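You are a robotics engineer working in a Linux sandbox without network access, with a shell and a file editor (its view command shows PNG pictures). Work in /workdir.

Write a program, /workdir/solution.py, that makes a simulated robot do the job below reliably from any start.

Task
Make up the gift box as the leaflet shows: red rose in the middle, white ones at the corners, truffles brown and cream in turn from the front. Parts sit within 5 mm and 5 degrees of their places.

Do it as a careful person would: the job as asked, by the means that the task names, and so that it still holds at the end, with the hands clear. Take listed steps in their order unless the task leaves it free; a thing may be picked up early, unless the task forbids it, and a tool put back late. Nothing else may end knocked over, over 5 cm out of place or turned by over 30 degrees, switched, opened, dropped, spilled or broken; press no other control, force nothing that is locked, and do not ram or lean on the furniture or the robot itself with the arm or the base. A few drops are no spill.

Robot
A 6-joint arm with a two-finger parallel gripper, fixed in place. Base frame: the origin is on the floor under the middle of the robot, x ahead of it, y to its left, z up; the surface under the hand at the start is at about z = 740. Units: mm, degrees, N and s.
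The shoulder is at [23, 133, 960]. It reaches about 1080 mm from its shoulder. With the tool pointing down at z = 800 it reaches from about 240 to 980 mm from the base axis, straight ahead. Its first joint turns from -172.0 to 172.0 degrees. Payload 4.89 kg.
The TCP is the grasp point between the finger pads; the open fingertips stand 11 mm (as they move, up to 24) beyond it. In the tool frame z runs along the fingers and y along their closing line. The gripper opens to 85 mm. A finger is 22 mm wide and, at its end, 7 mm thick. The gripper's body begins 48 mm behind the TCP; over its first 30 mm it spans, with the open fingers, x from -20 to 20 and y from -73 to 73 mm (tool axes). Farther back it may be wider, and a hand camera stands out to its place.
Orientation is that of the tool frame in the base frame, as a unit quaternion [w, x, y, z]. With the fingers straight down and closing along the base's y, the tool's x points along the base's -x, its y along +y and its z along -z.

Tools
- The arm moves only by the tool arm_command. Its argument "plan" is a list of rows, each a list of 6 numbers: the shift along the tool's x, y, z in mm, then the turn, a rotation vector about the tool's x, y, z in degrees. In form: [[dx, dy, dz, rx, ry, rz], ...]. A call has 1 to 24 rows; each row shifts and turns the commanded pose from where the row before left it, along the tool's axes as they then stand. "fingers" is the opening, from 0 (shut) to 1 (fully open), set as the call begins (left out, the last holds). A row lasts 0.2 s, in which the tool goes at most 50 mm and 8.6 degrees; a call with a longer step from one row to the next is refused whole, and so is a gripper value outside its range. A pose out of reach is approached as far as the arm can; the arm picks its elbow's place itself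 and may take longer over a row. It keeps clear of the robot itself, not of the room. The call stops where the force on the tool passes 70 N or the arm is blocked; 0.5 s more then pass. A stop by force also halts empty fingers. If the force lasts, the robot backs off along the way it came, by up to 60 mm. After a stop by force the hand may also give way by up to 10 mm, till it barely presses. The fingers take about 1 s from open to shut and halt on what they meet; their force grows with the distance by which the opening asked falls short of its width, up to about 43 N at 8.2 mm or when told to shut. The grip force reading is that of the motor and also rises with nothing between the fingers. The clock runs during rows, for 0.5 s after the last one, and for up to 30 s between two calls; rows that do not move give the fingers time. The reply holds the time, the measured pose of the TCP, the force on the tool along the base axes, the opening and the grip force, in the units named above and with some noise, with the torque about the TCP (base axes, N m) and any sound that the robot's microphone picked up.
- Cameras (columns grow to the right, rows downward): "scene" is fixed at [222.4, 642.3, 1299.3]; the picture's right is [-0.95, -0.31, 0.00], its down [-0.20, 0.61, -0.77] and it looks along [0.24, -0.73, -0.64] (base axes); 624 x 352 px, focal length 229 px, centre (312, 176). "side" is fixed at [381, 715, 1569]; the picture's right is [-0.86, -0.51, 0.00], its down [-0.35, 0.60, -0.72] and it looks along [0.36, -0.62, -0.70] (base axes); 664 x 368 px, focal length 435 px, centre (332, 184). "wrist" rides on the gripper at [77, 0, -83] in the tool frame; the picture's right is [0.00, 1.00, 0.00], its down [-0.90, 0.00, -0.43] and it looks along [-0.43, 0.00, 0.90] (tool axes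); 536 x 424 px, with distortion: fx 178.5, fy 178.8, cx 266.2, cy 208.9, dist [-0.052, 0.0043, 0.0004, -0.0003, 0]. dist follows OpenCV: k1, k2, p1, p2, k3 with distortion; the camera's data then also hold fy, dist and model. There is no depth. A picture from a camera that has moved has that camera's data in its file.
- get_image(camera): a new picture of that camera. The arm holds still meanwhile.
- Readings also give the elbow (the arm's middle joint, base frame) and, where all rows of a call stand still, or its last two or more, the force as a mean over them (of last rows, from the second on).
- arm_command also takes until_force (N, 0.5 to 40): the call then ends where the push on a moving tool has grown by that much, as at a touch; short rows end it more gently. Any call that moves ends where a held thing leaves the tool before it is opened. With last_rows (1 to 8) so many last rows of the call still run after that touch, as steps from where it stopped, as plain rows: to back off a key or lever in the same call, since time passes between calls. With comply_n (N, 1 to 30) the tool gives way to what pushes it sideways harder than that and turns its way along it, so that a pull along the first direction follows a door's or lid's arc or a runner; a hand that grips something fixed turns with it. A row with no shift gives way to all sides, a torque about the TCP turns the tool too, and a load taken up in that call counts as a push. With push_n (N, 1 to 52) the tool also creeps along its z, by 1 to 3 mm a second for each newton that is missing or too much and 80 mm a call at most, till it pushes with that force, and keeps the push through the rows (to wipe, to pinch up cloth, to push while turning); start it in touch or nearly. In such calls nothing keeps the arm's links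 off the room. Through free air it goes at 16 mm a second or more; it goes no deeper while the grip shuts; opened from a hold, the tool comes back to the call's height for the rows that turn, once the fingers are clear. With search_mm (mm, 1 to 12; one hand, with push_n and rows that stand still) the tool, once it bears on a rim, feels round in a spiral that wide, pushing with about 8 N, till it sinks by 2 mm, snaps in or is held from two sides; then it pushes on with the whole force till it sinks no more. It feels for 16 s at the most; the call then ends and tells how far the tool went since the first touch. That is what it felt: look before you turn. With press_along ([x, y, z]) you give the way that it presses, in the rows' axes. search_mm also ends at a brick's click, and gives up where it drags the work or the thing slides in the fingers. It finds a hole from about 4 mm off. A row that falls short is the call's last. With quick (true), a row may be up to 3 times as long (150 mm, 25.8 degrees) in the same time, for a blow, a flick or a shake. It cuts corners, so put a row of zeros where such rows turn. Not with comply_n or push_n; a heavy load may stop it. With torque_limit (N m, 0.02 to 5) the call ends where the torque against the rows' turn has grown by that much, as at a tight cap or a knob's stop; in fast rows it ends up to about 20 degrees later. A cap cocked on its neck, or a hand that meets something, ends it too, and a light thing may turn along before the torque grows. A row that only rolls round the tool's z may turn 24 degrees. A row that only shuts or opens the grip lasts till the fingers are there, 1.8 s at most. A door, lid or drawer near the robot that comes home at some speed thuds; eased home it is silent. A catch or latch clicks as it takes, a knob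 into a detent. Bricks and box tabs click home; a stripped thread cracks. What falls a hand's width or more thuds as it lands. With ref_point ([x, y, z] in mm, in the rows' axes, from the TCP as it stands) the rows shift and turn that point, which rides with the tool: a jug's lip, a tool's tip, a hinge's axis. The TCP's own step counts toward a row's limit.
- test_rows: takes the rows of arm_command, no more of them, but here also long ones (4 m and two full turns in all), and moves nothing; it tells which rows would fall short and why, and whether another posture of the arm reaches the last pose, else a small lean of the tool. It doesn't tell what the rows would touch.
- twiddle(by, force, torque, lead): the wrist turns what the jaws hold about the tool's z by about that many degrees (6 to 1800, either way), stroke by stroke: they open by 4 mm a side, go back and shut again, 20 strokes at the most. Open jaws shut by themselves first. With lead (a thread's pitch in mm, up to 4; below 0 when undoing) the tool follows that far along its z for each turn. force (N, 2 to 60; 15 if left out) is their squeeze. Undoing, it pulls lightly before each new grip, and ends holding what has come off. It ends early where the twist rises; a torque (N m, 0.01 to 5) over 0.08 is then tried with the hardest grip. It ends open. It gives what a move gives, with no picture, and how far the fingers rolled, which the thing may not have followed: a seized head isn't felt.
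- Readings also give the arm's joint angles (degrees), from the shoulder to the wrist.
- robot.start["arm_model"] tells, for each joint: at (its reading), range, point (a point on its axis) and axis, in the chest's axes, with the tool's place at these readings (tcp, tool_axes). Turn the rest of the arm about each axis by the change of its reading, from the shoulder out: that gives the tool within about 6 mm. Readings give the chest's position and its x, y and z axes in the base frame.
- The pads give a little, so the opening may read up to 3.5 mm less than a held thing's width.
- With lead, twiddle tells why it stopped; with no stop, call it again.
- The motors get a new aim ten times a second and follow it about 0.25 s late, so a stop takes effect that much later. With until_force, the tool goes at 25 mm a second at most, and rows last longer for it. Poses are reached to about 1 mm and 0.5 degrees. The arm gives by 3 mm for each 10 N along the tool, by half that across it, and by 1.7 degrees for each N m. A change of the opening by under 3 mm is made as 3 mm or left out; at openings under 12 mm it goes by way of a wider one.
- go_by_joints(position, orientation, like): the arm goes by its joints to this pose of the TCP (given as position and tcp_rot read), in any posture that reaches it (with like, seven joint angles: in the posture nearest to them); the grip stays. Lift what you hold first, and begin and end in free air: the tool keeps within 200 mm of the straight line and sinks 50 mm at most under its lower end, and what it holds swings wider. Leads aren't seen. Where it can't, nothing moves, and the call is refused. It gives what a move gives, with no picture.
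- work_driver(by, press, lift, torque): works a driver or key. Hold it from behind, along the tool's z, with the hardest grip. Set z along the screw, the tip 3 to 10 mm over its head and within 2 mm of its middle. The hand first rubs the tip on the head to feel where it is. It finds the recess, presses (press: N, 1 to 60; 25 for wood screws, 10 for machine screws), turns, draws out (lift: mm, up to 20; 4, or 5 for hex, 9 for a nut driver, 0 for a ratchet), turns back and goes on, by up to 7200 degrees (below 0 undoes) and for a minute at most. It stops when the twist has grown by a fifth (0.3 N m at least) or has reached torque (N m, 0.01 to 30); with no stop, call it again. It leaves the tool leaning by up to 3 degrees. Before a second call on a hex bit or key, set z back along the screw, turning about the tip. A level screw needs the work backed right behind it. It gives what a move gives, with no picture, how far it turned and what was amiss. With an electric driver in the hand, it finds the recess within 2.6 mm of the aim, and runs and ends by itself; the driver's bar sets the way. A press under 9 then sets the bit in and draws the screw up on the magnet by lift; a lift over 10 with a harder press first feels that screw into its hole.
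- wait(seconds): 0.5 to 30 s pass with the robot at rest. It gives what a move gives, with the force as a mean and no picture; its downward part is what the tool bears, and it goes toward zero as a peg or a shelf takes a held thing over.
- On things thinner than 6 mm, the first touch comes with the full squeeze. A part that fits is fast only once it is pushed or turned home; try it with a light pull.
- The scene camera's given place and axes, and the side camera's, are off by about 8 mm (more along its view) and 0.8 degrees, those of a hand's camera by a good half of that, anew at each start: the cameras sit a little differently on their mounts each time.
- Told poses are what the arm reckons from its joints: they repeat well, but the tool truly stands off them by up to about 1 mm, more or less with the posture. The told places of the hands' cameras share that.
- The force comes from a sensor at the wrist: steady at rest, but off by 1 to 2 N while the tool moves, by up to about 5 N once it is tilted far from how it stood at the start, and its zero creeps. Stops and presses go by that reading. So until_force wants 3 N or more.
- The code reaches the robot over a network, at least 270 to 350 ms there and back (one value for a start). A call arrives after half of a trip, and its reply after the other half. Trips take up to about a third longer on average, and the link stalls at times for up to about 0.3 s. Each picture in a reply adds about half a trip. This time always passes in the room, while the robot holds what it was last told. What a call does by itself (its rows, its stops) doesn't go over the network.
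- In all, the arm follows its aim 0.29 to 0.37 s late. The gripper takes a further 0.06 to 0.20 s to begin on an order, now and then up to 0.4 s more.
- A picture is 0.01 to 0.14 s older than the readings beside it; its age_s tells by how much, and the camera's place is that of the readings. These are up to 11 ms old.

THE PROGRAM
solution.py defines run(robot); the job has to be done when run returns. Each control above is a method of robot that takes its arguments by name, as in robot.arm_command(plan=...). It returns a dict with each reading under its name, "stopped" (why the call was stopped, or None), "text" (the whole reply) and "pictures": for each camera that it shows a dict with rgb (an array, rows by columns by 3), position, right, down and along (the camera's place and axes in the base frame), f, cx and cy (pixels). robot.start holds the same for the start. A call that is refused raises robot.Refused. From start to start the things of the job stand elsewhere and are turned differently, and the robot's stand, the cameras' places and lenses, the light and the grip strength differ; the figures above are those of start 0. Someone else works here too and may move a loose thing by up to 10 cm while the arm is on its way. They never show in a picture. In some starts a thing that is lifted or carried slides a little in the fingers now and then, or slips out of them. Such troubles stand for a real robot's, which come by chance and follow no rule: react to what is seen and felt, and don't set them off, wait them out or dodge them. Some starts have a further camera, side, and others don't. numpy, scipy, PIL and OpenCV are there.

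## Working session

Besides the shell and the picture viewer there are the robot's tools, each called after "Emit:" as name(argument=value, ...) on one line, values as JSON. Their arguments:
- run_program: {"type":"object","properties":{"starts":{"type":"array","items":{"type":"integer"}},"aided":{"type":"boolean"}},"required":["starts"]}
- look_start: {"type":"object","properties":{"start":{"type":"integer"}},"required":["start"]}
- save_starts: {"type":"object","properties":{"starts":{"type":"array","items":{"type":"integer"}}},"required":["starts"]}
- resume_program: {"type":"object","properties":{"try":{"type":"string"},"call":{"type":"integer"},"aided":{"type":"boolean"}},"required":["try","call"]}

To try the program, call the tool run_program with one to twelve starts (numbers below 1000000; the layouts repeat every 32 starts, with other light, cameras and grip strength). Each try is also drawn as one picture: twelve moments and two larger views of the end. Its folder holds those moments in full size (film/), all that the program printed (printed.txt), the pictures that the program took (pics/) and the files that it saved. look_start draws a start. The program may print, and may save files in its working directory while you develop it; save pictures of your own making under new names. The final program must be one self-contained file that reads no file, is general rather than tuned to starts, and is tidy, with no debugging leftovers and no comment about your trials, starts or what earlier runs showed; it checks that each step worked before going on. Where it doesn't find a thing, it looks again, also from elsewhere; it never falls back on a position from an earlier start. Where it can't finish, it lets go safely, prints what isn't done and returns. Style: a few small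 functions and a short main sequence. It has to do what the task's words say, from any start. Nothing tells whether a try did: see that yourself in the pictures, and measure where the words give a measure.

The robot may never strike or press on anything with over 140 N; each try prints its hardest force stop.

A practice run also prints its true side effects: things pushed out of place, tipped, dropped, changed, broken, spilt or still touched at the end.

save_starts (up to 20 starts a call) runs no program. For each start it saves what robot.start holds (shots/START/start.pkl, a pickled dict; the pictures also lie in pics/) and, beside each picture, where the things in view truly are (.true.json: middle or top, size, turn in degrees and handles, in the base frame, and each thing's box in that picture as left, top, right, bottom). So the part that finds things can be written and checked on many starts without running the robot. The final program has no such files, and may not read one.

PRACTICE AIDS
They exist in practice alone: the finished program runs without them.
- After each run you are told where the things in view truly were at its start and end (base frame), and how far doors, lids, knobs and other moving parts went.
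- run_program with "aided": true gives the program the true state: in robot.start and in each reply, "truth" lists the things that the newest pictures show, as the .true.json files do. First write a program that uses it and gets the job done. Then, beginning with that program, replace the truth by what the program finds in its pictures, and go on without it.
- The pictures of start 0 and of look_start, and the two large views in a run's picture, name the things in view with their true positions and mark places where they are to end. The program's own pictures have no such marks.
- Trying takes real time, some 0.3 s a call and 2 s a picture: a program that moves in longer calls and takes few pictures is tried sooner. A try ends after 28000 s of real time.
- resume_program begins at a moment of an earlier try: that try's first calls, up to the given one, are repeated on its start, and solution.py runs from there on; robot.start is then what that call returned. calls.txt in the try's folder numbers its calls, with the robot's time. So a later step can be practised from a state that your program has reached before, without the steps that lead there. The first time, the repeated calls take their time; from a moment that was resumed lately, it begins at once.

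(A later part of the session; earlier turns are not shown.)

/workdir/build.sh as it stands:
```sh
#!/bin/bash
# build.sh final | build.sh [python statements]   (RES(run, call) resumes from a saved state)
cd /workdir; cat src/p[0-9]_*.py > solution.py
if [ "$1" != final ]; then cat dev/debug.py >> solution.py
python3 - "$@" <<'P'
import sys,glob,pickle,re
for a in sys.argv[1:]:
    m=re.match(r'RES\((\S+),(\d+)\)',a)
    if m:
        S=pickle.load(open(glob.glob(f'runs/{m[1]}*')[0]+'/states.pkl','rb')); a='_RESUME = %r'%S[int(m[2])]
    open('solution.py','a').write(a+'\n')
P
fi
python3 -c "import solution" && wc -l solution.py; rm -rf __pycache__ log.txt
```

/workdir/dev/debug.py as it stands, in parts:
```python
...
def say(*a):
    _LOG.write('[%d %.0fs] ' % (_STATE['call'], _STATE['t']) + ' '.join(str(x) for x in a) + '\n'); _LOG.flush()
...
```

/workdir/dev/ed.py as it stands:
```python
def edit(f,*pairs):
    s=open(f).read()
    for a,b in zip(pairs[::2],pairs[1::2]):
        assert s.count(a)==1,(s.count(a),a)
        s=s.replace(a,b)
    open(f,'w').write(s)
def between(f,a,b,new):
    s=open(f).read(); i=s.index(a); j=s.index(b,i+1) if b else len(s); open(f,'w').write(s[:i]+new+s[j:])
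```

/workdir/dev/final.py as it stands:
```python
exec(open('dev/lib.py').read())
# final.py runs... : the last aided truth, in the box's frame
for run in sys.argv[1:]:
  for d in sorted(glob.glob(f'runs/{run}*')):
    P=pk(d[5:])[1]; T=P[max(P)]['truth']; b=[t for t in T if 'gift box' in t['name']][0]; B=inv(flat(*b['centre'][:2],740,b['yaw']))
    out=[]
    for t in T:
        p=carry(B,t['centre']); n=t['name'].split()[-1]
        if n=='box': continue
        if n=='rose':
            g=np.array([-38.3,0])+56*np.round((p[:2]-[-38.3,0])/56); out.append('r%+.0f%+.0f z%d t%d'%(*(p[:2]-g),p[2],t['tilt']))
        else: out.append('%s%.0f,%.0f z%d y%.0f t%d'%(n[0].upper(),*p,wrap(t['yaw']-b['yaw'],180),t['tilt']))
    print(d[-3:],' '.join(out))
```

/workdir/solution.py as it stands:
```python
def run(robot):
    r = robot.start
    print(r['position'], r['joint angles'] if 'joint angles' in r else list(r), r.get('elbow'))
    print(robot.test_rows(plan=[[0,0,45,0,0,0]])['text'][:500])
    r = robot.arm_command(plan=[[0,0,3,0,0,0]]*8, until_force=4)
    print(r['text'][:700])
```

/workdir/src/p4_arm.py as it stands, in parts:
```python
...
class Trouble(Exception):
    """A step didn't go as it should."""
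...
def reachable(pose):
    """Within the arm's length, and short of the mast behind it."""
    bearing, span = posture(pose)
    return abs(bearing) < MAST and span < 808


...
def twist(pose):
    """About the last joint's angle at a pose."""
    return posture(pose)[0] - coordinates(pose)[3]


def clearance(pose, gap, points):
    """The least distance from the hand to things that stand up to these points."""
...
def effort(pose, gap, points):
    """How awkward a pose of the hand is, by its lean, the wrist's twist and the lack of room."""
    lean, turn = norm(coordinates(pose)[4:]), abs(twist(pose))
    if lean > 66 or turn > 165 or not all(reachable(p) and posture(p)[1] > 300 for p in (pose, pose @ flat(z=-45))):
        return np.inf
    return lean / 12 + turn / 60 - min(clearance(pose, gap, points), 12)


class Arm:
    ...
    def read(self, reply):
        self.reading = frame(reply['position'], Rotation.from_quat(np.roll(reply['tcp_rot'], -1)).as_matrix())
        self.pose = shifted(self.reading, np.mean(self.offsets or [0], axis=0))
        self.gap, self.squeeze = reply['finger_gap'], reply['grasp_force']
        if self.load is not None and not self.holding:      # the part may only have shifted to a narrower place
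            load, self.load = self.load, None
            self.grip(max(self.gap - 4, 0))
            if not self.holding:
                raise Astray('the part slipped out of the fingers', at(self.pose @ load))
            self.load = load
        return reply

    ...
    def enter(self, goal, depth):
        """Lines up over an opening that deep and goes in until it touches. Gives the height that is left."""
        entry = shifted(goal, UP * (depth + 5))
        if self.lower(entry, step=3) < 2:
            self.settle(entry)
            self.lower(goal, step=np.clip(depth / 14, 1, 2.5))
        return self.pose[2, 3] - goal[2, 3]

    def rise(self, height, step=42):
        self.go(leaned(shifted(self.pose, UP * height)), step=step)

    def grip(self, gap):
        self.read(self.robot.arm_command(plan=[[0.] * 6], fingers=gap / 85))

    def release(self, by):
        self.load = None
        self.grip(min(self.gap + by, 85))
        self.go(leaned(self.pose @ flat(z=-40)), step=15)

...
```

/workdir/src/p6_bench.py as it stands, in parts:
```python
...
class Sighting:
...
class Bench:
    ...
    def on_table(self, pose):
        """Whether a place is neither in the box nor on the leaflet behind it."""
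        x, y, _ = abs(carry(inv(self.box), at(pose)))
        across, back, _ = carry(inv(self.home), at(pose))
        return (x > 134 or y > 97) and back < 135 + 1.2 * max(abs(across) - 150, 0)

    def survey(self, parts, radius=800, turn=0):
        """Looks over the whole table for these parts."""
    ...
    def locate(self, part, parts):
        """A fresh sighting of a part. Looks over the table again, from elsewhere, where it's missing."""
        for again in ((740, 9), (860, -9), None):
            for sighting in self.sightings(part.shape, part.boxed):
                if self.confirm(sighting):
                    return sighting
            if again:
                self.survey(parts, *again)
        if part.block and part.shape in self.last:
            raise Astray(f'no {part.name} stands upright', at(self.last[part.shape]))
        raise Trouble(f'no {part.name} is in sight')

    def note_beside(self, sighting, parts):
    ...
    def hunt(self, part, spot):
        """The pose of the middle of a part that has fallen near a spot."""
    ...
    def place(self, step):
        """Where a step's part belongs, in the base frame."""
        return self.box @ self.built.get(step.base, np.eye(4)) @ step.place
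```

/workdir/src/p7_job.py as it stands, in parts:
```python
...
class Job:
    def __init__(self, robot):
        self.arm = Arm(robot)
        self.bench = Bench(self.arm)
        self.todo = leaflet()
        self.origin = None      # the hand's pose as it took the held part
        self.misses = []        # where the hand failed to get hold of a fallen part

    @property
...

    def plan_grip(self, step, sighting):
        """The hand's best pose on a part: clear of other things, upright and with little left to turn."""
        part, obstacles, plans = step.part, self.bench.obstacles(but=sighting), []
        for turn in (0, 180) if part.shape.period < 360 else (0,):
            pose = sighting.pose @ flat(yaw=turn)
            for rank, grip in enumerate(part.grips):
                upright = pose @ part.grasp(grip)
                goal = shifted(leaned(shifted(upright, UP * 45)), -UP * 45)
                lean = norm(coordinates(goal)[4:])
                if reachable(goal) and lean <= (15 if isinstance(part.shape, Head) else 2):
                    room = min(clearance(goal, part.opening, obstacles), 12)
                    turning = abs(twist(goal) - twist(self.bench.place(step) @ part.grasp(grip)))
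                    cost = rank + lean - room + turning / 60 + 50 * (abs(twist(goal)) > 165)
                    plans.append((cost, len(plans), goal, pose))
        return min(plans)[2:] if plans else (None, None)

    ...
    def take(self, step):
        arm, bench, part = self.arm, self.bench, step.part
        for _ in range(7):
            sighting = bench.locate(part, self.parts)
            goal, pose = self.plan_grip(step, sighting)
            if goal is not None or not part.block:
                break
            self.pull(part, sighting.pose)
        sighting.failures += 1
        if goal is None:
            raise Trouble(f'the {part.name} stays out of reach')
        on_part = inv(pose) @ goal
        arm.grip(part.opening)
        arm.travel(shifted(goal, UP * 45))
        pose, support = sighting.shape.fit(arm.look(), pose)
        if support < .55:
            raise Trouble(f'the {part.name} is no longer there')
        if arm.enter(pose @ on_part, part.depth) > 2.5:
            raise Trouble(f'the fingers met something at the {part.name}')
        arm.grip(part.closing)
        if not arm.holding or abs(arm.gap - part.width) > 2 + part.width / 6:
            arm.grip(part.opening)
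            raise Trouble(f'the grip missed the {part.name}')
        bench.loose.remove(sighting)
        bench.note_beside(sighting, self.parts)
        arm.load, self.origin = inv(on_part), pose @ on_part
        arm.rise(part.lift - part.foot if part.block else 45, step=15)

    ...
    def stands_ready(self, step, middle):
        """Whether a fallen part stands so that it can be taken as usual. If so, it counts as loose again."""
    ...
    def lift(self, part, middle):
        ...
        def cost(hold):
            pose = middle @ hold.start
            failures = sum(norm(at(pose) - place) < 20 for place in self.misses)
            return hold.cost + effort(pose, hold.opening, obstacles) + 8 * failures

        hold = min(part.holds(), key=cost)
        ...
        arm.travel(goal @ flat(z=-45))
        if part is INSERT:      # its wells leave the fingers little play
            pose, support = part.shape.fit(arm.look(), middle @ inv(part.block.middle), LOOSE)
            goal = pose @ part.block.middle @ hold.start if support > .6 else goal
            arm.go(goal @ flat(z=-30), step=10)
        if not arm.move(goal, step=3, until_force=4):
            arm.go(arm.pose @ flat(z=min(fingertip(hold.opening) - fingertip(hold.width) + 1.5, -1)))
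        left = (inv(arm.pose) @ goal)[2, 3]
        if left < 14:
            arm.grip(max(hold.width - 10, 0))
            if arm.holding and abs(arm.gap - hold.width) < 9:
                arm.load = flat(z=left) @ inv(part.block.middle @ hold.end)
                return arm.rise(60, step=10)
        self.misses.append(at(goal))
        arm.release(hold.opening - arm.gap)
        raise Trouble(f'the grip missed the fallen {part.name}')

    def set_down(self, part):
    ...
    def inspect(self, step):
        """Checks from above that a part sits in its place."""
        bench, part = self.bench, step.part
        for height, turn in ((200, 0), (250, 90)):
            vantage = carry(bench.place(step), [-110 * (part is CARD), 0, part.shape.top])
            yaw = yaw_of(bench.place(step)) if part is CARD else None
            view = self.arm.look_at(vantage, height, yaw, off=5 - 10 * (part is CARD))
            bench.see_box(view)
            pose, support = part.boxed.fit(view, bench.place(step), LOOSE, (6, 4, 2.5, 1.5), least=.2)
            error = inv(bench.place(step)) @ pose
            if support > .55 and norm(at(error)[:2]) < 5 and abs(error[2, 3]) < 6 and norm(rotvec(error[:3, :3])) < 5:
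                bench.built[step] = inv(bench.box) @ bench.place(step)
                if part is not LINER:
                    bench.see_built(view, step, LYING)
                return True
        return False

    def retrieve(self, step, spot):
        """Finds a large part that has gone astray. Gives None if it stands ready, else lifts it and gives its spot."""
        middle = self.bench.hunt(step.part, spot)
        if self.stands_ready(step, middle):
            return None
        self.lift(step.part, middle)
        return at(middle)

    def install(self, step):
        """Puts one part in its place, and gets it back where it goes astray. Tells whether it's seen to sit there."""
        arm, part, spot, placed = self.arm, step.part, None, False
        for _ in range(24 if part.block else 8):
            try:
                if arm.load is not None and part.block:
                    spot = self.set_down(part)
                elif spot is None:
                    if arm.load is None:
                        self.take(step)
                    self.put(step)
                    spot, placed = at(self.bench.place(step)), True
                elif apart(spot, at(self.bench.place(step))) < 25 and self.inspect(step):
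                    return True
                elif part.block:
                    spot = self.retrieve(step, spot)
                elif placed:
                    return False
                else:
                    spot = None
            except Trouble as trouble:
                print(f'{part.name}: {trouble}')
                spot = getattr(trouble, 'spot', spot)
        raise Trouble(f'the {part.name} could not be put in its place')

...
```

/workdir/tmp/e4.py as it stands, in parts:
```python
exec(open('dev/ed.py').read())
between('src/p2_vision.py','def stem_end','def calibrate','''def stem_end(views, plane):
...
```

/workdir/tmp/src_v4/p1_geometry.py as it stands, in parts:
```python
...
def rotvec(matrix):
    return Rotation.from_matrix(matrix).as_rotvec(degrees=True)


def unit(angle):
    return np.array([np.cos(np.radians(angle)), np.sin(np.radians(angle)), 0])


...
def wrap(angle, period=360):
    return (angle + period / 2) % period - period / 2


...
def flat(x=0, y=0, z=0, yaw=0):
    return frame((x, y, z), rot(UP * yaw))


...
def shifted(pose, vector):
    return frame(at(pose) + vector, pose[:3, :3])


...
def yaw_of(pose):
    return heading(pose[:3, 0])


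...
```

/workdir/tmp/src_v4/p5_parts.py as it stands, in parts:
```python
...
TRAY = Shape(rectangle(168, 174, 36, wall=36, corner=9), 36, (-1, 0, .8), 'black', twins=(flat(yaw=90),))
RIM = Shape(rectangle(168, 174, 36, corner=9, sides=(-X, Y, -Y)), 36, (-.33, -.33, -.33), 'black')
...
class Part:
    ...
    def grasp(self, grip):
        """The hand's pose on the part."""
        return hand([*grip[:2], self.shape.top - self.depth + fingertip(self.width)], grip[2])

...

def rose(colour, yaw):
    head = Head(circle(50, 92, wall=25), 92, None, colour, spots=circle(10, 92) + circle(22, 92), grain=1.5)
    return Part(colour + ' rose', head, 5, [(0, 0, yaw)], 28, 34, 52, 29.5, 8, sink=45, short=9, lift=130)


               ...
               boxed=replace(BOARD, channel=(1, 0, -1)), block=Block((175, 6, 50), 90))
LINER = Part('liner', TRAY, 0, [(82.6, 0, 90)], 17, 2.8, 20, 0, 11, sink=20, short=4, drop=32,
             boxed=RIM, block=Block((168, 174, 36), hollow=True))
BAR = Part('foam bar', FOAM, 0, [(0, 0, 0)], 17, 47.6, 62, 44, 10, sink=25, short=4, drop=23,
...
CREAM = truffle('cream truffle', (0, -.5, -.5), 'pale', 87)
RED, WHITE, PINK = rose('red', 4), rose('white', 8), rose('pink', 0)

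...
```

```bash
cd /workdir && cp -r src tmp/src_v5 && cat > tmp/e.py <<'E'
exec(open('dev/ed.py').read())
edit('src/p7_job.py',
"""        self.misses = []        # where the hand failed to get hold of a fallen part
""","""        self.misses = []        # where the hand failed to get hold of a part
""",
"""    def plan_grip(self, step, sighting):""",
"""    def setback(self, pose):
        \"\"\"The cost of trying again where the hand has failed.\"\"\"
        return 8 * sum(norm(at(pose) - place) < 20 for place in self.misses)

    def plan_grip(self, step, sighting):""",
"""                if reachable(goal) and lean <= (15 if isinstance(part.shape, Head) else 2):
                    room = min(clearance(goal, part.opening, obstacles), 12)
                    turning = abs(twist(goal) - twist(self.bench.place(step) @ part.grasp(grip)))
                    cost = rank + lean - room + turning / 60 + 50 * (abs(twist(goal)) > 165)
""","""                twists = np.array([twist(goal), twist(self.bench.place(step) @ part.grasp(grip))])
                if reachable(goal) and lean <= (15 if isinstance(part.shape, Head) else 2) and max(abs(twists)) < 165:
                    room = min(clearance(goal, part.opening, obstacles), 12)
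                    cost = rank + lean - room + np.ptp(twists) / 60 + self.setback(goal)
""",
"""        if arm.enter(pose @ on_part, part.depth) > 2.5:
            raise Trouble(f'the fingers met something at the {part.name}')
        arm.grip(part.closing)
        if not arm.holding or abs(arm.gap - part.width) > 2 + part.width / 6:
            arm.grip(part.opening)
            raise Trouble(f'the grip missed the {part.name}')
""","""        if arm.enter(pose @ on_part, part.depth) > 2.5 or not arm.seize(part.closing, part.width):
            self.misses.append(at(goal))
            arm.release(part.opening - arm.gap)
            raise Trouble(f'the grip missed the {part.name}')
""",
"""            failures = sum(norm(at(pose) - place) < 20 for place in self.misses)
            return hold.cost + effort(pose, hold.opening, obstacles) + 8 * failures
""","""            return hold.cost + effort(pose, hold.opening, obstacles) + self.setback(pose)
""",
"""        if left < 14:
            arm.grip(max(hold.width - 10, 0))
            if arm.holding and abs(arm.gap - hold.width) < 9:
                arm.load = flat(z=left) @ inv(part.block.middle @ hold.end)
                return arm.rise(60, step=10)
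        self.misses.append(at(goal))
        arm.release(hold.opening - arm.gap)
        raise Trouble(f'the grip missed the fallen {part.name}')
""","""        if left > 14 or not arm.seize(max(hold.width - 10, 0), hold.width):
            self.misses.append(at(goal))
            arm.release(hold.opening - arm.gap)
            raise Trouble(f'the grip missed the fallen {part.name}')
        arm.load = flat(z=left) @ inv(part.block.middle @ hold.end)
        arm.rise(60, step=10)
""",
"""            error = inv(bench.place(step)) @ pose
            if support > .55 and norm(at(error)[:2]) < 5 and abs(error[2, 3]) < 6 and norm(rotvec(error[:3, :3])) < 5:
                bench.built[step] = inv(bench.box) @ bench.place(step)
                if part is not LINER:
""","""            if support > .55 and bench.accept(step, pose):
                if part is not LINER:
""",
"""        for height, turn in ((200, 0), (250, 90)):
""","""        for height in (200, 250):
""",
'''    def retrieve(self, step, spot):
        """Finds a large part that has gone astray. Gives None if it stands ready, else lifts it and gives its spot."""
        middle = self.bench.hunt(step.part, spot)
        if self.stands_ready(step, middle):
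''','''    def retrieve(self, step, middle):
        """Gives None if a part that has gone astray stands ready to be taken, else lifts it and gives its spot."""
        if self.stands_ready(step, middle):
''',
"""                    spot = self.retrieve(step, spot)
""","""                    middle = self.bench.hunt(part, spot)
                    if part.block.topsy and self.bench.accept(step, middle @ inv(part.block.middle)):
                        return True
                    spot = self.retrieve(step, middle)
""")
edit('src/p6_bench.py',
'''        return self.box @ self.built.get(step.base, np.eye(4)) @ step.place
''','''        return self.box @ self.built.get(step.base, np.eye(4)) @ step.place

    def accept(self, step, pose):
        """Counts a step's part as built if this pose of it is that of its place. The liner has play in its bay."""
        error = inv(self.place(step)) @ pose
        turn = rot(UP * (wrap(yaw_of(error), step.part.shape.period) - yaw_of(error))) @ error[:3, :3]
        if norm(at(error)[:2]) < (8 if step.part is LINER else 5) and abs(error[2, 3]) < 6 and norm(rotvec(turn)) < 5:
            self.built[step] = inv(self.box) @ self.place(step)
        return step in self.built
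''')
edit('src/p4_arm.py',
"""            self.grip(max(self.gap - 4, 0))
            if not self.holding:
""","""            if not self.tighten():
""",
"""    def release(self, by):
""",'''    def tighten(self):
        self.grip(max(self.gap - 5, 0))
        return self.holding

    def seize(self, gap, width):
        """Closes to an opening. Tells whether the fingers then hold a thing of about that width."""
        self.grip(gap)
        return (self.holding or gap > 0 and self.tighten()) and abs(self.gap - width) < 2 + width / 6

    def release(self, by):
''')
edit('src/p5_parts.py',
"def rose(colour, yaw):","def rose(colour, yaw, closing):",
"28, 34, 52, 29.5, 8,","28, 34, 52, closing, 8,",
"RED, WHITE, PINK = rose('red', 4), rose('white', 8), rose('pink', 0)","RED, WHITE, PINK = rose('red', 2, 29.8), rose('white', 7, 30.2), rose('pink', -3, 29.2)",
"""LINER = Part('liner', TRAY, 0, [(82.6, 0, 90)], 17, 2.8, 20, 0, 11, sink=20, short=4, drop=32,
             boxed=RIM, block""","""LINER = Part('liner', TRAY, 0, [(82.6, 0, 90), (-82.6, 0, 90), (0, -85.6, 0), (0, 85.6, 0)], 17, 2.8, 20, 0, 11,
             sink=20, short=4, drop=32, boxed=RIM, block""")
E
python3 tmp/e.py; grep -n "GRIPS\|_LAST" dev/debug.py | head; cat tmp/inj.py
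```

```text
96:    if len(s._all) - len(s.todo) >= _LAST: raise Trouble('dev stop')
107:_LAST = 99
_put = Job.put; _DONE = set(); _RNG = []
def _inj(job, step):
    arm, bench, part = job.arm, job.bench, step.part
    if not _RNG: _RNG.append(np.random.default_rng(int(arm.robot.start['pictures']['wrist']['rgb'].sum())))
    rng = _RNG[0]; i = job._all.index(step)
    if i in _DONE or i not in _INJ: return _put(job, step)
    _DONE.add(i)
    if rng.random() > _INJ[i][2]: return _put(job, step)
    place = bench.place(step); load = arm.load
    goal = shifted(place, UP * (TABLE + part.lift - place[2, 3])) @ inv(load)
    ca, cb = coordinates(arm.pose), coordinates(leaned(goal)); ca[2] = cb[2]
    f = np.clip(rng.uniform(*_INJ[i][:2]), 0, 1); q = ca + f * (cb - ca)
    arm.go(leaned(hand(ca[:3], ca[3], ca[4:]))); arm.go(leaned(hand(q[:3], q[3], q[4:])))
    spot = at(arm.pose @ load); arm.load = None; arm.grip(min(arm.gap + 12, 85))
    raise Astray('inj %s %.2f' % (part.name[0], f), spot)
Job.put = _inj
```

```bash
cd /workdir && cat > tmp/e.py <<'E'
exec(open('dev/ed.py').read())
edit('src/p6_bench.py',
"""            if again:
                self.survey(parts, *again)
""","""            if again:
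                self.survey(parts, *again)
            if again and part.beside and part.shape in self.last:       # too small to be seen from afar
                around = (shifted(self.last[part.shape], 90 * unit(angle)) for angle in (0, 120, 240))
                self.loose += [Sighting(part.shape, pose, .6) for pose in around if self.on_table(pose)]
""")
E
python3 tmp/e.py
cat > tmp/rot.py <<'E'
_in2 = Job.__init__
def _in3(s, r):
    k = int(r.start['pictures']['wrist']['rgb'].sum()) % 3 + 1
    LINER.grips[:] = LINER.grips[k:] + LINER.grips[:k]; _in2(s, r); say('GRIPS', LINER.grips)
Job.__init__ = _in3
E
./build.sh "$(cat tmp/rot.py)"
```

```text
1396 solution.py
```

Emit:
run_program(starts=[184,189,162,175,169,188,168,156], aided=true)

```text
start 184: the program ran to its end; ended at 2075 s after 696 calls; force stops 0; side effects: none; picture: runs/043_start184/film.png
truly, at the start (base frame, mm): wooden gift box middle [342.0, -592.0, 770.0], turned -175.0 degrees; plywood divider middle [285.0, -401.0, 771.0], turned -71.0 degrees; plastic liner middle [89.0, -474.0, 758.0], turned 180.0 degrees; foam bar middle [124.0, -657.0, 762.0], turned -89.0 degrees; foam bar middle [72.0, -844.0, 762.0], turned 88.0 degrees; foam bar middle [-66.0, -729.0, 762.0], turned -131.0 degrees; short rose middle [696.0, -553.0, 795.0], turned -165.0 degrees; short rose middle [717.0, -626.0, 795.0], turned -125.0 degrees; short rose middle [532.0, -518.0, 795.0], turned -85.0 degrees; short rose middle [551.0, -589.0, 795.0], turned -45.0 degrees; short rose middle [568.0, -666.0, 795.0], turned -5.0 degrees; short rose middle [676.0, -477.0, 795.0], turned 35.0 degrees; short rose middle [642.0, -643.0, 795.0], turned 75.0 degrees; short rose middle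 [603.0, -498.0, 795.0], turned 115.0 degrees; short rose middle [622.0, -572.0, 795.0], turned 155.0 degrees; truffle insert middle [-131.0, -504.0, 765.0], turned -3.0 degrees
truly, at the end (base frame, mm): wooden gift box middle [342.0, -592.0, 770.0], turned -175.0 degrees; plywood divider middle [286.0, -597.0, 773.0], turned 5.0 degrees; plastic liner middle [382.0, -588.0, 766.0], turned -175.0 degrees; foam bar middle [376.0, -534.0, 774.0], turned -175.0 degrees; foam bar middle [380.0, -589.0, 774.0], turned -174.0 degrees; foam bar middle [386.0, -644.0, 774.0], turned -174.0 degrees; short rose middle [696.0, -553.0, 795.0], turned -165.0 degrees; short rose middle [717.0, -626.0, 795.0], turned -125.0 degrees; short rose middle [532.0, -518.0, 795.0], turned -85.0 degrees; short rose middle [551.0, -589.0, 795.0], turned -45.0 degrees; short rose middle [568.0, -666.0, 795.0], turned -5.0 degrees; short rose middle [676.0, -477.0, 795.0], turned 35.0 degrees; short rose middle [642.0, -643.0, 795.0], turned 75.0 degrees; short rose middle [603.0, -498.0, 795.0], turned 115.0 degrees; short rose middle [622.0, -572.0, 795.0], turned 155.0 degrees; truffle insert middle [-131.0, -504.0, 765.0], turned -3.0 degrees
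[145] foam bar: the part slipped out of the fingers; [235] insert: no insert is in sight; [255] insert: no insert is in sight; [275] insert: no insert is in sight; [295] insert: no insert is in sight; [315] insert: no insert is in sight; [335] insert: no insert is in sight; [355] insert: no insert is in sight;

start 189: the program ran to its end; ended at 1194 s after 577 calls; force stops 0; side effects: none; picture: runs/043_start189/film.png
truly, at the start (base frame, mm): wooden gift box middle [826.0, -19.0, 770.0], turned -89.0 degrees; plywood divider middle [651.0, -28.0, 771.0], turned -9.0 degrees; plastic liner middle [705.0, -273.0, 758.0], turned -82.0 degrees; foam bar middle [1016.0, -434.0, 762.0], turned -120.0 degrees; foam bar middle [1005.0, -234.0, 762.0], turned 4.0 degrees; foam bar middle [847.0, -437.0, 762.0], turned 0.0 degrees; short rose middle [802.0, 341.0, 795.0], turned -80.0 degrees; short rose middle [876.0, 357.0, 795.0], turned -40.0 degrees; short rose middle [754.0, 180.0, 795.0], turned 0.0 degrees; short rose middle [826.0, 194.0, 795.0], turned 40.0 degrees; short rose middle [904.0, 205.0, 795.0], turned 80.0 degrees; short rose middle [724.0, 328.0, 795.0], turned 120.0 degrees; short rose middle [887.0, 280.0, 795.0], turned 160.0 degrees; short rose middle [739.0, 253.0, 795.0], turned -160.0 degrees; short rose middle [814.0, 266.0, 795.0], turned -120.0 degrees; truffle insert middle [677.0, -490.0, 765.0], turned -8.0 degrees
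truly, at the end (base frame, mm): wooden gift box middle [829.0, -17.0, 770.0], turned -90.0 degrees; plywood divider middle [829.0, -73.0, 773.0], turned -90.0 degrees; plastic liner middle [831.0, 21.0, 766.0], turned -90.0 degrees; foam bar middle [829.0, 21.0, 774.0], turned -90.0 degrees; foam bar middle [886.0, 21.0, 774.0], turned 89.0 degrees; foam bar middle [774.0, 20.0, 774.0], turned 90.0 degrees; short rose middle [776.0, 76.0, 801.0], turned -28.0 degrees; short rose middle [773.0, 21.0, 801.0], turned -41.0 degrees; short rose middle [887.0, 78.0, 801.0], turned -28.0 degrees; short rose middle [826.0, -35.0, 801.0], turned -41.0 degrees; short rose middle [831.0, 21.0, 801.0], turned 153.0 degrees; short rose middle [831.0, 75.0, 801.0], turned 137.0 degrees; short rose middle [774.0, -37.0, 801.0], turned 148.0 degrees; short rose middle [888.0, 19.0, 801.0], turned 136.0 degrees; short rose middle [885.0, -36.0, 801.0], turned 148.0 degrees; truffle insert middle [830.0, -113.0, 773.0], turned -91.0 degrees
[184] insert: the grip missed the insert; [193] insert: the grip missed the insert; [577] The gift box is made up.;

start 162: the program ran to its end; ended at 1120 s after 556 calls; force stops 0; side effects: none; picture: runs/043_start162/film.png
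truly, at the start (base frame, mm): wooden gift box middle [770.0, 48.0, 770.0], turned -91.0 degrees; plywood divider middle [614.0, 51.0, 771.0], turned 9.0 degrees; plastic liner middle [658.0, -242.0, 758.0], turned -89.0 degrees; foam bar middle [850.0, -155.0, 762.0], turned 0.0 degrees; foam bar middle [858.0, -245.0, 762.0], turned -2.0 degrees; foam bar middle [1016.0, -376.0, 762.0], turned 122.0 degrees; short rose middle [775.0, 394.0, 795.0], turned -85.0 degrees; short rose middle [850.0, 403.0, 795.0], turned -45.0 degrees; short rose middle [713.0, 237.0, 795.0], turned -5.0 degrees; short rose middle [787.0, 245.0, 795.0], turned 35.0 degrees; short rose middle [865.0, 249.0, 795.0], turned 75.0 degrees; short rose middle [696.0, 387.0, 795.0], turned 115.0 degrees; short rose middle [855.0, 326.0, 795.0], turned 155.0 degrees; short rose middle [705.0, 311.0, 795.0], turned -165.0 degrees; short rose middle [781.0, 318.0, 795.0], turned -125.0 degrees; truffle insert middle [743.0, -457.0, 765.0], turned -98.0 degrees
truly, at the end (base frame, mm): wooden gift box middle [770.0, 49.0, 770.0], turned -91.0 degrees; plywood divider middle [768.0, -7.0, 773.0], turned 89.0 degrees; plastic liner middle [771.0, 88.0, 766.0], turned -91.0 degrees; foam bar middle [715.0, 88.0, 774.0], turned -91.0 degrees; foam bar middle [827.0, 87.0, 774.0], turned 90.0 degrees; foam bar middle [770.0, 87.0, 774.0], turned 90.0 degrees; short rose middle [717.0, 144.0, 801.0], turned -29.0 degrees; short rose middle [715.0, 88.0, 801.0], turned -41.0 degrees; short rose middle [828.0, 144.0, 801.0], turned -26.0 degrees; short rose middle [768.0, 32.0, 801.0], turned -43.0 degrees; short rose middle [772.0, 88.0, 801.0], turned 145.0 degrees; short rose middle [772.0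, 141.0, 801.0], turned 139.0 degrees; short rose middle [714.0, 31.0, 801.0], turned 147.0 degrees; short rose middle [828.0, 85.0, 801.0], turned 139.0 degrees; short rose middle [828.0, 30.0, 801.0], turned 147.0 degrees; truffle insert middle [769.0, -47.0, 773.0], turned -91.0 degrees
[556] The gift box is made up.;

start 175: the program ran to its end; ended at 1095 s after 521 calls; force stops 0; side effects: none; picture: runs/043_start175/film.png
truly, at the start (base frame, mm): wooden gift box middle [851.0, -13.0, 770.0], turned -87.0 degrees; plywood divider middle [677.0, 13.0, 771.0], turned 13.0 degrees; plastic liner middle [691.0, -285.0, 758.0], turned -98.0 degrees; foam bar middle [903.0, -200.0, 762.0], turned -2.0 degrees; foam bar middle [904.0, -283.0, 762.0], turned -4.0 degrees; foam bar middle [942.0, -503.0, 762.0], turned 91.0 degrees; short rose middle [834.0, 383.0, 795.0], turned -102.0 degrees; short rose middle [908.0, 369.0, 795.0], turned -62.0 degrees; short rose middle [729.0, 251.0, 795.0], turned -22.0 degrees; short rose middle [802.0, 237.0, 795.0], turned 18.0 degrees; short rose middle [878.0, 218.0, 795.0], turned 58.0 degrees; short rose middle [757.0, 399.0, 795.0], turned 98.0 degrees; short rose middle [890.0, 294.0, 795.0], turned 138.0 degrees; short rose middle [743.0, 324.0, 795.0], turned 178.0 degrees; short rose middle [817.0, 308.0, 795.0], turned -142.0 degrees; truffle insert middle [739.0, -495.0, 765.0], turned -154.0 degrees
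truly, at the end (base frame, mm): wooden gift box middle [851.0, -13.0, 770.0], turned -87.0 degrees; plywood divider middle [854.0, -68.0, 773.0], turned 93.0 degrees; plastic liner middle [848.0, 26.0, 766.0], turned -87.0 degrees; foam bar middle [794.0, 23.0, 774.0], turned 93.0 degrees; foam bar middle [904.0, 29.0, 774.0], turned 94.0 degrees; foam bar middle [849.0, 25.0, 774.0], turned 93.0 degrees; short rose middle [790.0, 78.0, 801.0], turned 153.0 degrees; short rose middle [792.0, 23.0, 801.0], turned -42.0 degrees; short rose middle [901.0, 85.0, 801.0], turned -22.0 degrees; short rose middle [844.0, 82.0, 801.0], turned -32.0 degrees; short rose middle [848.0, 23.0, 801.0], turned -33.0 degrees; short rose middle [855.0, -32.0, 801.0], turned 147.0 degrees; short rose middle [797.0, -34.0, 801.0], turned 153.0 degrees; short rose middle [905.0, 28.0, 801.0], turned 142.0 degrees; short rose middle [909.0, -27.0, 801.0], turned 152.0 degrees; truffle insert middle [857.0, -108.0, 773.0], turned -87.0 degrees
[521] The gift box is made up.;

start 169: the program ran to its end; ended at 1895 s after 811 calls; force stops 0; side effects: none; picture: runs/043_start169/film.png
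truly, at the start (base frame, mm): wooden gift box middle [749.0, -88.0, 770.0], turned -91.0 degrees; plywood divider middle [604.0, -75.0, 771.0], turned 14.0 degrees; plastic liner middle [670.0, -354.0, 758.0], turned -92.0 degrees; foam bar middle [856.0, -289.0, 762.0], turned 3.0 degrees; foam bar middle [960.0, -422.0, 762.0], turned 23.0 degrees; foam bar middle [870.0, -586.0, 762.0], turned 107.0 degrees; short rose middle [758.0, 277.0, 795.0], turned -75.0 degrees; short rose middle [831.0, 299.0, 795.0], turned -35.0 degrees; short rose middle [725.0, 112.0, 795.0], turned 5.0 degrees; short rose middle [796.0, 132.0, 795.0], turned 45.0 degrees; short rose middle [873.0, 150.0, 795.0], turned 85.0 degrees; short rose middle [682.0, 256.0, 795.0], turned 125.0 degrees; short rose middle [849.0, 224.0, 795.0], turned 165.0 degrees; short rose middle [704.0, 183.0, 795.0], turned -155.0 degrees; short rose middle [777.0, 203.0, 795.0], turned -115.0 degrees; truffle insert middle [693.0, -583.0, 765.0], turned 79.0 degrees
truly, at the end (base frame, mm): wooden gift box middle [749.0, -88.0, 770.0], turned -91.0 degrees; plywood divider middle [746.0, -145.0, 773.0], turned 89.0 degrees; plastic liner middle [749.0, -48.0, 766.0], turned -91.0 degrees; foam bar middle [694.0, -47.0, 774.0], turned -91.0 degrees; foam bar middle [749.0, -49.0, 774.0], turned -91.0 degrees; foam bar middle [805.0, -49.0, 774.0], turned 89.0 degrees; short rose middle [694.0, -104.0, 801.0], turned -37.0 degrees; short rose middle [692.0, -48.0, 801.0], turned -38.0 degrees; short rose middle [808.0, 8.0, 801.0], turned -27.0 degrees; short rose middle [749.0, 7.0, 801.0], turned -43.0 degrees; short rose middle [751.0, -50.0, 801.0], turned 141.0 degrees; short rose middle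 [749.0, -107.0, 801.0], turned 137.0 degrees; short rose middle [696.0, 7.0, 801.0], turned 139.0 degrees; short rose middle [807.0, -50.0, 801.0], turned 138.0 degrees; short rose middle [804.0, -106.0, 801.0], turned 151.0 degrees; truffle insert middle [747.0, -183.0, 773.0], turned -91.0 degrees
[70] liner: no liner stands upright; [141] liner: no liner stands upright; [339] insert: the part slipped out of the fingers; [752] pink rose: no pink rose is in sight; [773] pink rose: no pink rose is in sight; [811] The gift box is made up.;

start 188: the program ran to its end; ended at 1154 s after 551 calls; force stops 0; side effects: none; picture: runs/043_start188/film.png
truly, at the start (base frame, mm): wooden gift box middle [838.0, -34.0, 770.0], turned -93.0 degrees; plywood divider middle [658.0, -47.0, 771.0], turned -12.0 degrees; plastic liner middle [700.0, -327.0, 758.0], turned 180.0 degrees; foam bar middle [926.0, -244.0, 762.0], turned 13.0 degrees; foam bar middle [919.0, -338.0, 762.0], turned 3.0 degrees; foam bar middle [965.0, -426.0, 762.0], turned -4.0 degrees; short rose middle [850.0, 319.0, 795.0], turned -91.0 degrees; short rose middle [926.0, 320.0, 795.0], turned -51.0 degrees; short rose middle [772.0, 170.0, 795.0], turned -11.0 degrees; short rose middle [846.0, 169.0, 795.0], turned 29.0 degrees; short rose middle [924.0, 165.0, 795.0], turned 69.0 degrees; short rose middle [771.0, 320.0, 795.0], turned 109.0 degrees; short rose middle [922.0, 242.0, 795.0], turned 149.0 degrees; short rose middle [772.0, 244.0, 795.0], turned -171.0 degrees; short rose middle [848.0, 243.0, 795.0], turned -131.0 degrees; truffle insert middle [773.0, -573.0, 765.0], turned 79.0 degrees
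truly, at the end (base frame, mm): wooden gift box middle [838.0, -34.0, 770.0], turned -93.0 degrees; plywood divider middle [835.0, -91.0, 773.0], turned -93.0 degrees; plastic liner middle [839.0, 4.0, 766.0], turned -93.0 degrees; foam bar middle [785.0, 7.0, 774.0], turned -93.0 degrees; foam bar middle [895.0, 2.0, 774.0], turned 88.0 degrees; foam bar middle [840.0, 4.0, 774.0], turned 87.0 degrees; short rose middle [789.0, 63.0, 801.0], turned -33.0 degrees; short rose middle [785.0, 6.0, 801.0], turned -48.0 degrees; short rose middle [899.0, 58.0, 801.0], turned -31.0 degrees; short rose middle [835.0, -51.0, 801.0], turned -44.0 degrees; short rose middle [841.0, 3.0, 801.0], turned -33.0 degrees; short rose middle [843.0, 58.0, 801.0], turned 137.0 degrees; short rose middle [784.0, -50.0, 801.0], turned 144.0 degrees; short rose middle [896.0, 0.0, 801.0], turned 136.0 degrees; short rose middle [892.0, -55.0, 801.0], turned 148.0 degrees; truffle insert middle [833.0, -129.0, 773.0], turned -93.0 degrees
[551] The gift box is made up.;

start 168: the program ran to its end; ended at 1115 s after 530 calls; force stops 0; side effects: none; picture: runs/043_start168/film.png
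truly, at the start (base frame, mm): wooden gift box middle [609.0, -519.0, 770.0], turned -128.0 degrees; plywood divider middle [496.0, -396.0, 771.0], turned -69.0 degrees; plastic liner middle [296.0, -624.0, 758.0], turned -116.0 degrees; foam bar middle [494.0, -720.0, 762.0], turned -43.0 degrees; foam bar middle [411.0, -809.0, 762.0], turned -20.0 degrees; foam bar middle [388.0, -950.0, 762.0], turned 139.0 degrees; short rose middle [855.0, -261.0, 795.0], turned -137.0 degrees; short rose middle [908.0, -315.0, 795.0], turned -97.0 degrees; short rose middle [694.0, -309.0, 795.0], turned -57.0 degrees; short rose middle [745.0, -363.0, 795.0], turned -17.0 degrees; short rose middle [796.0, -422.0, 795.0], turned 23.0 degrees; short rose middle [801.0, -204.0, 795.0], turned 63.0 degrees; short rose middle [850.0, -366.0, 795.0], turned 103.0 degrees; short rose middle [746.0, -258.0, 795.0], turned 143.0 degrees; short rose middle [798.0, -313.0, 795.0], turned -177.0 degrees; truffle insert middle [168.0, -874.0, 765.0], turned -151.0 degrees
truly, at the end (base frame, mm): wooden gift box middle [609.0, -519.0, 770.0], turned -128.0 degrees; plywood divider middle [574.0, -564.0, 773.0], turned -128.0 degrees; plastic liner middle [633.0, -488.0, 766.0], turned -128.0 degrees; foam bar middle [589.0, -456.0, 774.0], turned 52.0 degrees; foam bar middle [676.0, -523.0, 774.0], turned 52.0 degrees; foam bar middle [633.0, -490.0, 774.0], turned -129.0 degrees; short rose middle [625.0, -412.0, 801.0], turned -70.0 degrees; short rose middle [589.0, -457.0, 801.0], turned -82.0 degrees; short rose middle [712.0, -480.0, 801.0], turned -66.0 degrees; short rose middle [597.0, -534.0, 801.0], turned -80.0 degrees; short rose middle [631.0, -489.0, 801.0],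 turned -73.0 degrees; short rose middle [668.0, -445.0, 801.0], turned 105.0 degrees; short rose middle [554.0, -501.0, 801.0], turned 114.0 degrees; short rose middle [675.0, -525.0, 801.0], turned 100.0 degrees; short rose middle [641.0, -568.0, 801.0], turned 112.0 degrees; truffle insert middle [552.0, -595.0, 773.0], turned -128.0 degrees
[530] The gift box is made up.;

start 156: the program ran to its end; ended at 1251 s after 594 calls; force stops 0; side effects: none; picture: runs/043_start156/film.png
truly, at the start (base frame, mm): wooden gift box middle [838.0, -34.0, 770.0], turned -93.0 degrees; plywood divider middle [658.0, -47.0, 771.0], turned -12.0 degrees; plastic liner middle [700.0, -327.0, 758.0], turned 180.0 degrees; foam bar middle [926.0, -243.0, 762.0], turned 13.0 degrees; foam bar middle [919.0, -338.0, 762.0], turned 3.0 degrees; foam bar middle [965.0, -425.0, 762.0], turned -4.0 degrees; short rose middle [850.0, 319.0, 795.0], turned -91.0 degrees; short rose middle [926.0, 320.0, 795.0], turned -51.0 degrees; short rose middle [772.0, 170.0, 795.0], turned -11.0 degrees; short rose middle [846.0, 170.0, 795.0], turned 29.0 degrees; short rose middle [924.0, 166.0, 795.0], turned 69.0 degrees; short rose middle [771.0, 321.0, 795.0], turned 109.0 degrees; short rose middle [922.0, 243.0, 795.0], turned 149.0 degrees; short rose middle [772.0, 244.0, 795.0], turned -171.0 degrees; short rose middle [848.0, 243.0, 795.0], turned -131.0 degrees; truffle insert middle [774.0, -573.0, 765.0], turned 79.0 degrees
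truly, at the end (base frame, mm): wooden gift box middle [838.0, -34.0, 770.0], turned -93.0 degrees; plywood divider middle [836.0, -90.0, 773.0], turned -93.0 degrees; plastic liner middle [840.0, 5.0, 766.0], turned -93.0 degrees; foam bar middle [785.0, 7.0, 774.0], turned -93.0 degrees; foam bar middle [895.0, 2.0, 774.0], turned 88.0 degrees; foam bar middle [839.0, 6.0, 774.0], turned 87.0 degrees; short rose middle [789.0, 64.0, 801.0], turned -32.0 degrees; short rose middle [786.0, 7.0, 801.0], turned -46.0 degrees; short rose middle [898.0, 58.0, 801.0], turned -30.0 degrees; short rose middle [835.0, -50.0, 801.0], turned -44.0 degrees; short rose middle [842.0, 6.0, 801.0], turned 147.0 degrees; short rose middle [844.0, 60.0, 801.0], turned 137.0 degrees; short rose middle [783.0, -50.0, 801.0], turned 145.0 degrees; short rose middle [895.0, 3.0, 801.0], turned 136.0 degrees; short rose middle [891.0, -53.0, 801.0], turned 145.0 degrees; truffle insert middle [833.0, -130.0, 773.0], turned -93.0 degrees
[354] card: the card does not go in; [594] The gift box is made up.;
```

```bash
cd /workdir && python3 dev/final.py 043 | cut -c1-330; grep -h GRIPS runs/043*/log.txt | cut -c1-50; grep -n "survey" runs/043_start184/log.txt | head -3 | cut -c1-900
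```

```text
156 D56,1 z33 y0 t0 L-39,-0 z26 y0 t0 B-38,-55 z34 y0 t0 B-39,55 z34 y1 t0 B-40,-1 z34 y0 t0 r-1+2 z61 t4 r+0+2 z61 t3 r-1-1 z61 t2 r-2-2 z61 t0 r-2+2 z61 t4 r+0+1 z61 t3 r+1+2 z61 t3 r-2-1 z61 t2 r-1-2 z61 t0 I96,0 z33 y0 t0
162 D56,-1 z33 y0 t0 L-39,0 z26 y0 t0 B-38,-56 z34 y0 t0 B-39,56 z34 y1 t0 B-38,-1 z34 y1 t0 r+0+1 z61 t4 r+0+0 z61 t3 r-2+0 z61 t2 r-1-2 z61 t0 r-1+1 z61 t2 r+2+0 z61 t2 r+1+0 z61 t3 r+1+1 z61 t3 r+0+2 z61 t4 I96,1 z33 y0 t0
168 D57,0 z33 y0 t0 L-39,-0 z26 y0 t0 B-37,-55 z34 y0 t0 B-38,55 z34 y0 t0 B-38,1 z34 y-1 t0 r+0+3 z61 t4 r+2+2 z61 t3 r+0+1 z61 t4 r+2-0 z61 t2 r+1-1 z61 t4 r-0+1 z61 t0 r+2+2 z61 t3 r+2-0 z61 t2 r+1-1 z61 t1 I95,2 z33 y0 t0
169 D57,-2 z33 y0 t0 L-40,-1 z26 y0 t0 B-40,-56 z34 y0 t0 B-39,-1 z34 y0 t0 B-40,55 z34 y0 t0 r-1+1 z61 t3 r-1-2 z61 t2 r-3+1 z61 t4 r-1-2 z61 t0 r+0+1 z61 t3 r+1+0 z61 t3 r+0+1 z61 t4 r-1+1 z61 t0 r-1-1 z61 t3 I95,-0 z33 y0 t0
175 D55,0 z33 y0 t0 L-39,-1 z26 y0 t0 B-39,-55 z34 y0 t0 B-39,55 z34 y1 t0 B-38,-0 z34 y0 t0 r+0-0 z61 t1 r-1-1 z61 t2 r-1-1 z61 t3 r-1-2 z61 t0 r+2-1 z61 t2 r+1+3 z61 t2 r+0+1 z61 t3 r+0+0 z61 t3 r-1+1 z61 t3 I95,1 z33 y0 t0
184 D56,0 z32 y0 t0 L-40,-0 z26 y0 t0 B-39,-55 z33 y0 t0 B-38,0 z33 y1 t180 B-39,56 z33 y1 t0 r+18-8 z54 t2 r+4+11 z54 t2 r+11-1 z54 t3 r-2+15 z54 t2 r-12-19 z54 t3 r-24+27 z54 t2 r+24+21 z54 t3 r-6-15 z54 t2 r-18+4 z54 t2 I464,-129 z25 y-8 t0
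188 D57,-0 z33 y0 t0 L-38,-1 z26 y0 t0 B-38,-55 z34 y0 t0 B-39,55 z34 y1 t0 B-38,0 z34 y0 t0 r-0+2 z61 t4 r+1+1 z61 t3 r-1+0 z61 t2 r-1-2 z61 t0 r+1+1 z61 t3 r+2+0 z61 t3 r+1+3 z61 t3 r+1+0 z61 t2 r+0-1 z61 t1 I95,-0 z33 y0 t0
189 D56,0 z33 y0 t0 L-38,2 z26 y0 t0 B-38,0 z34 y0 t0 B-38,57 z34 y-1 t0 B-37,-55 z34 y0 t0 r+1+3 z61 t4 r+0+0 z61 t0 r-1+2 z61 t1 r+0-3 z61 t0 r+0+2 z61 t3 r+2+2 z61 t3 r+2+1 z61 t2 r+2+3 z61 t3 r+1+0 z61 t2 I96,1 z33 y-1 t0
[0 0s] GRIPS [(0, 85.6, 0), (82.6, 0, 90), (-82.6,
[0 0s] GRIPS [(-82.6, 0, 90), (0, -85.6, 0), (0, 8
[0 0s] GRIPS [(0, -85.6, 0), (0, 85.6, 0), (82.6, 
[0 0s] GRIPS [(0, -85.6, 0), (0, 85.6, 0), (82.6, 
[0 0s] GRIPS [(-82.6, 0, 90), (0, -85.6, 0), (0, 8
[0 0s] GRIPS [(0, -85.6, 0), (0, 85.6, 0), (82.6, 
[0 0s] GRIPS [(-82.6, 0, 90), (0, -85.6, 0), (0, 8
[0 0s] GRIPS [(0, 85.6, 0), (82.6, 0, 90), (-82.6,
10:[25 73s]   survey [divider liner foam bar] -> None white(695.3 -552.6 745.0 y-179.6)0.96 pink(716.0 -622.0 745.0 y64.4)0.94 pink(602.7 -496.1 745.0 y114.5)0.97 pink(675.8 -474.4 745.0 y-149.2)0.99 white(594.3 -388.5 740.0 y0.8)0.97 red(565.5 -665.9 745.0 y166.7)0.97 white(635.3 -640.5 745.0 y49.3)0.96 white(533.2 -521.9 745.0 y87.5)0.97 white(621.5 -570.1 745.0 y133.5)0.95 pink(550.9 -589.8 745.0 y132.6)0.98 wood(284.0 -400.6 746.0 y-71.1)0.90 black(89.3 -475.0 740.0 y-0.0)0.68 green(-65.3 -729.1 740.0 y49.4)0.92 green(124.2 -656.4 740.0 y-89.0)0.90 green(72.6 -843.1 740.0 y88.2)0.87 brown(623.3 -388.1 743.5 y0.8)1.00 brown(565.3 -388.9 743.5 y0.8)1.00 pale(681.3 -387.2 743.5 y0.8)1.00 pale(507.3 -389.7 743.5 y0.8)1.00
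129:[225 554s]   survey [insert brown truffle cream truffle] 740 9 -> None brown(623.3 -388.1 743.5 y0.8)1.00 brown(565.3 -388.9 743.5 y0.8)1.00 pale(681.3 -387.2 743.5 y0.8)1.00 pale(507.3 -389.7 743.5 y0.8)1.00 pale(273.6 -369.9 746.5 y-70.8)1.00 red(567.4 -662.1 745.0 y151.0)0.94 white(636.8 -637.2 745.0 y66.4)0.94 white(617.6 -571.1 745.0 y143.2)0.97 white(691.2 -554.0 745.0 y-179.7)0.95 white(534.6 -517.7 745.0 y75.8)0.99 white(470.9 -502.2 745.0 y122.2)0.74 pink(712.4 -623.5 745.0 y66.7)0.93 pink(551.7 -586.0 745.0 y131.6)0.97 pink(599.8 -497.5 745.0 y109.9)0.98 pink(672.5 -475.9 745.0 y-149.7)0.96 white(594.2 -388.2 740.0 y0.8)0.96 white(630.8 -387.7 740.0 y0.9)0.69
130:[235 585s]   survey [insert brown truffle cream truffle] 860 -9 -> None brown(623.3 -388.1 743.5 y0.8)1.00 brown(565.3 -388.9 743.5 y0.8)1.00 pale(681.3 -387.2 743.5 y0.8)1.00 pale(507.3 -389.7 743.5 y0.8)1.00 pale(273.6 -369.9 746.5 y-70.8)1.00 red(569.9 -664.6 745.0 y155.6)0.96 white(639.2 -639.3 745.0 y65.2)0.98 white(620.3 -573.4 745.0 y141.1)0.99 white(693.6 -556.2 745.0 y-177.2)0.98 white(536.9 -520.4 745.0 y76.2)0.95 pink(715.1 -626.0 745.0 y54.2)0.97 pink(553.6 -588.6 745.0 y131.0)0.97 pink(601.7 -499.6 745.0 y111.0)0.97 pink(674.6 -477.5 745.0 y-143.4)0.97 white(593.7 -388.3 740.0 y0.8)0.94 white(630.0 -387.8 740.0 y0.8)0.56
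```

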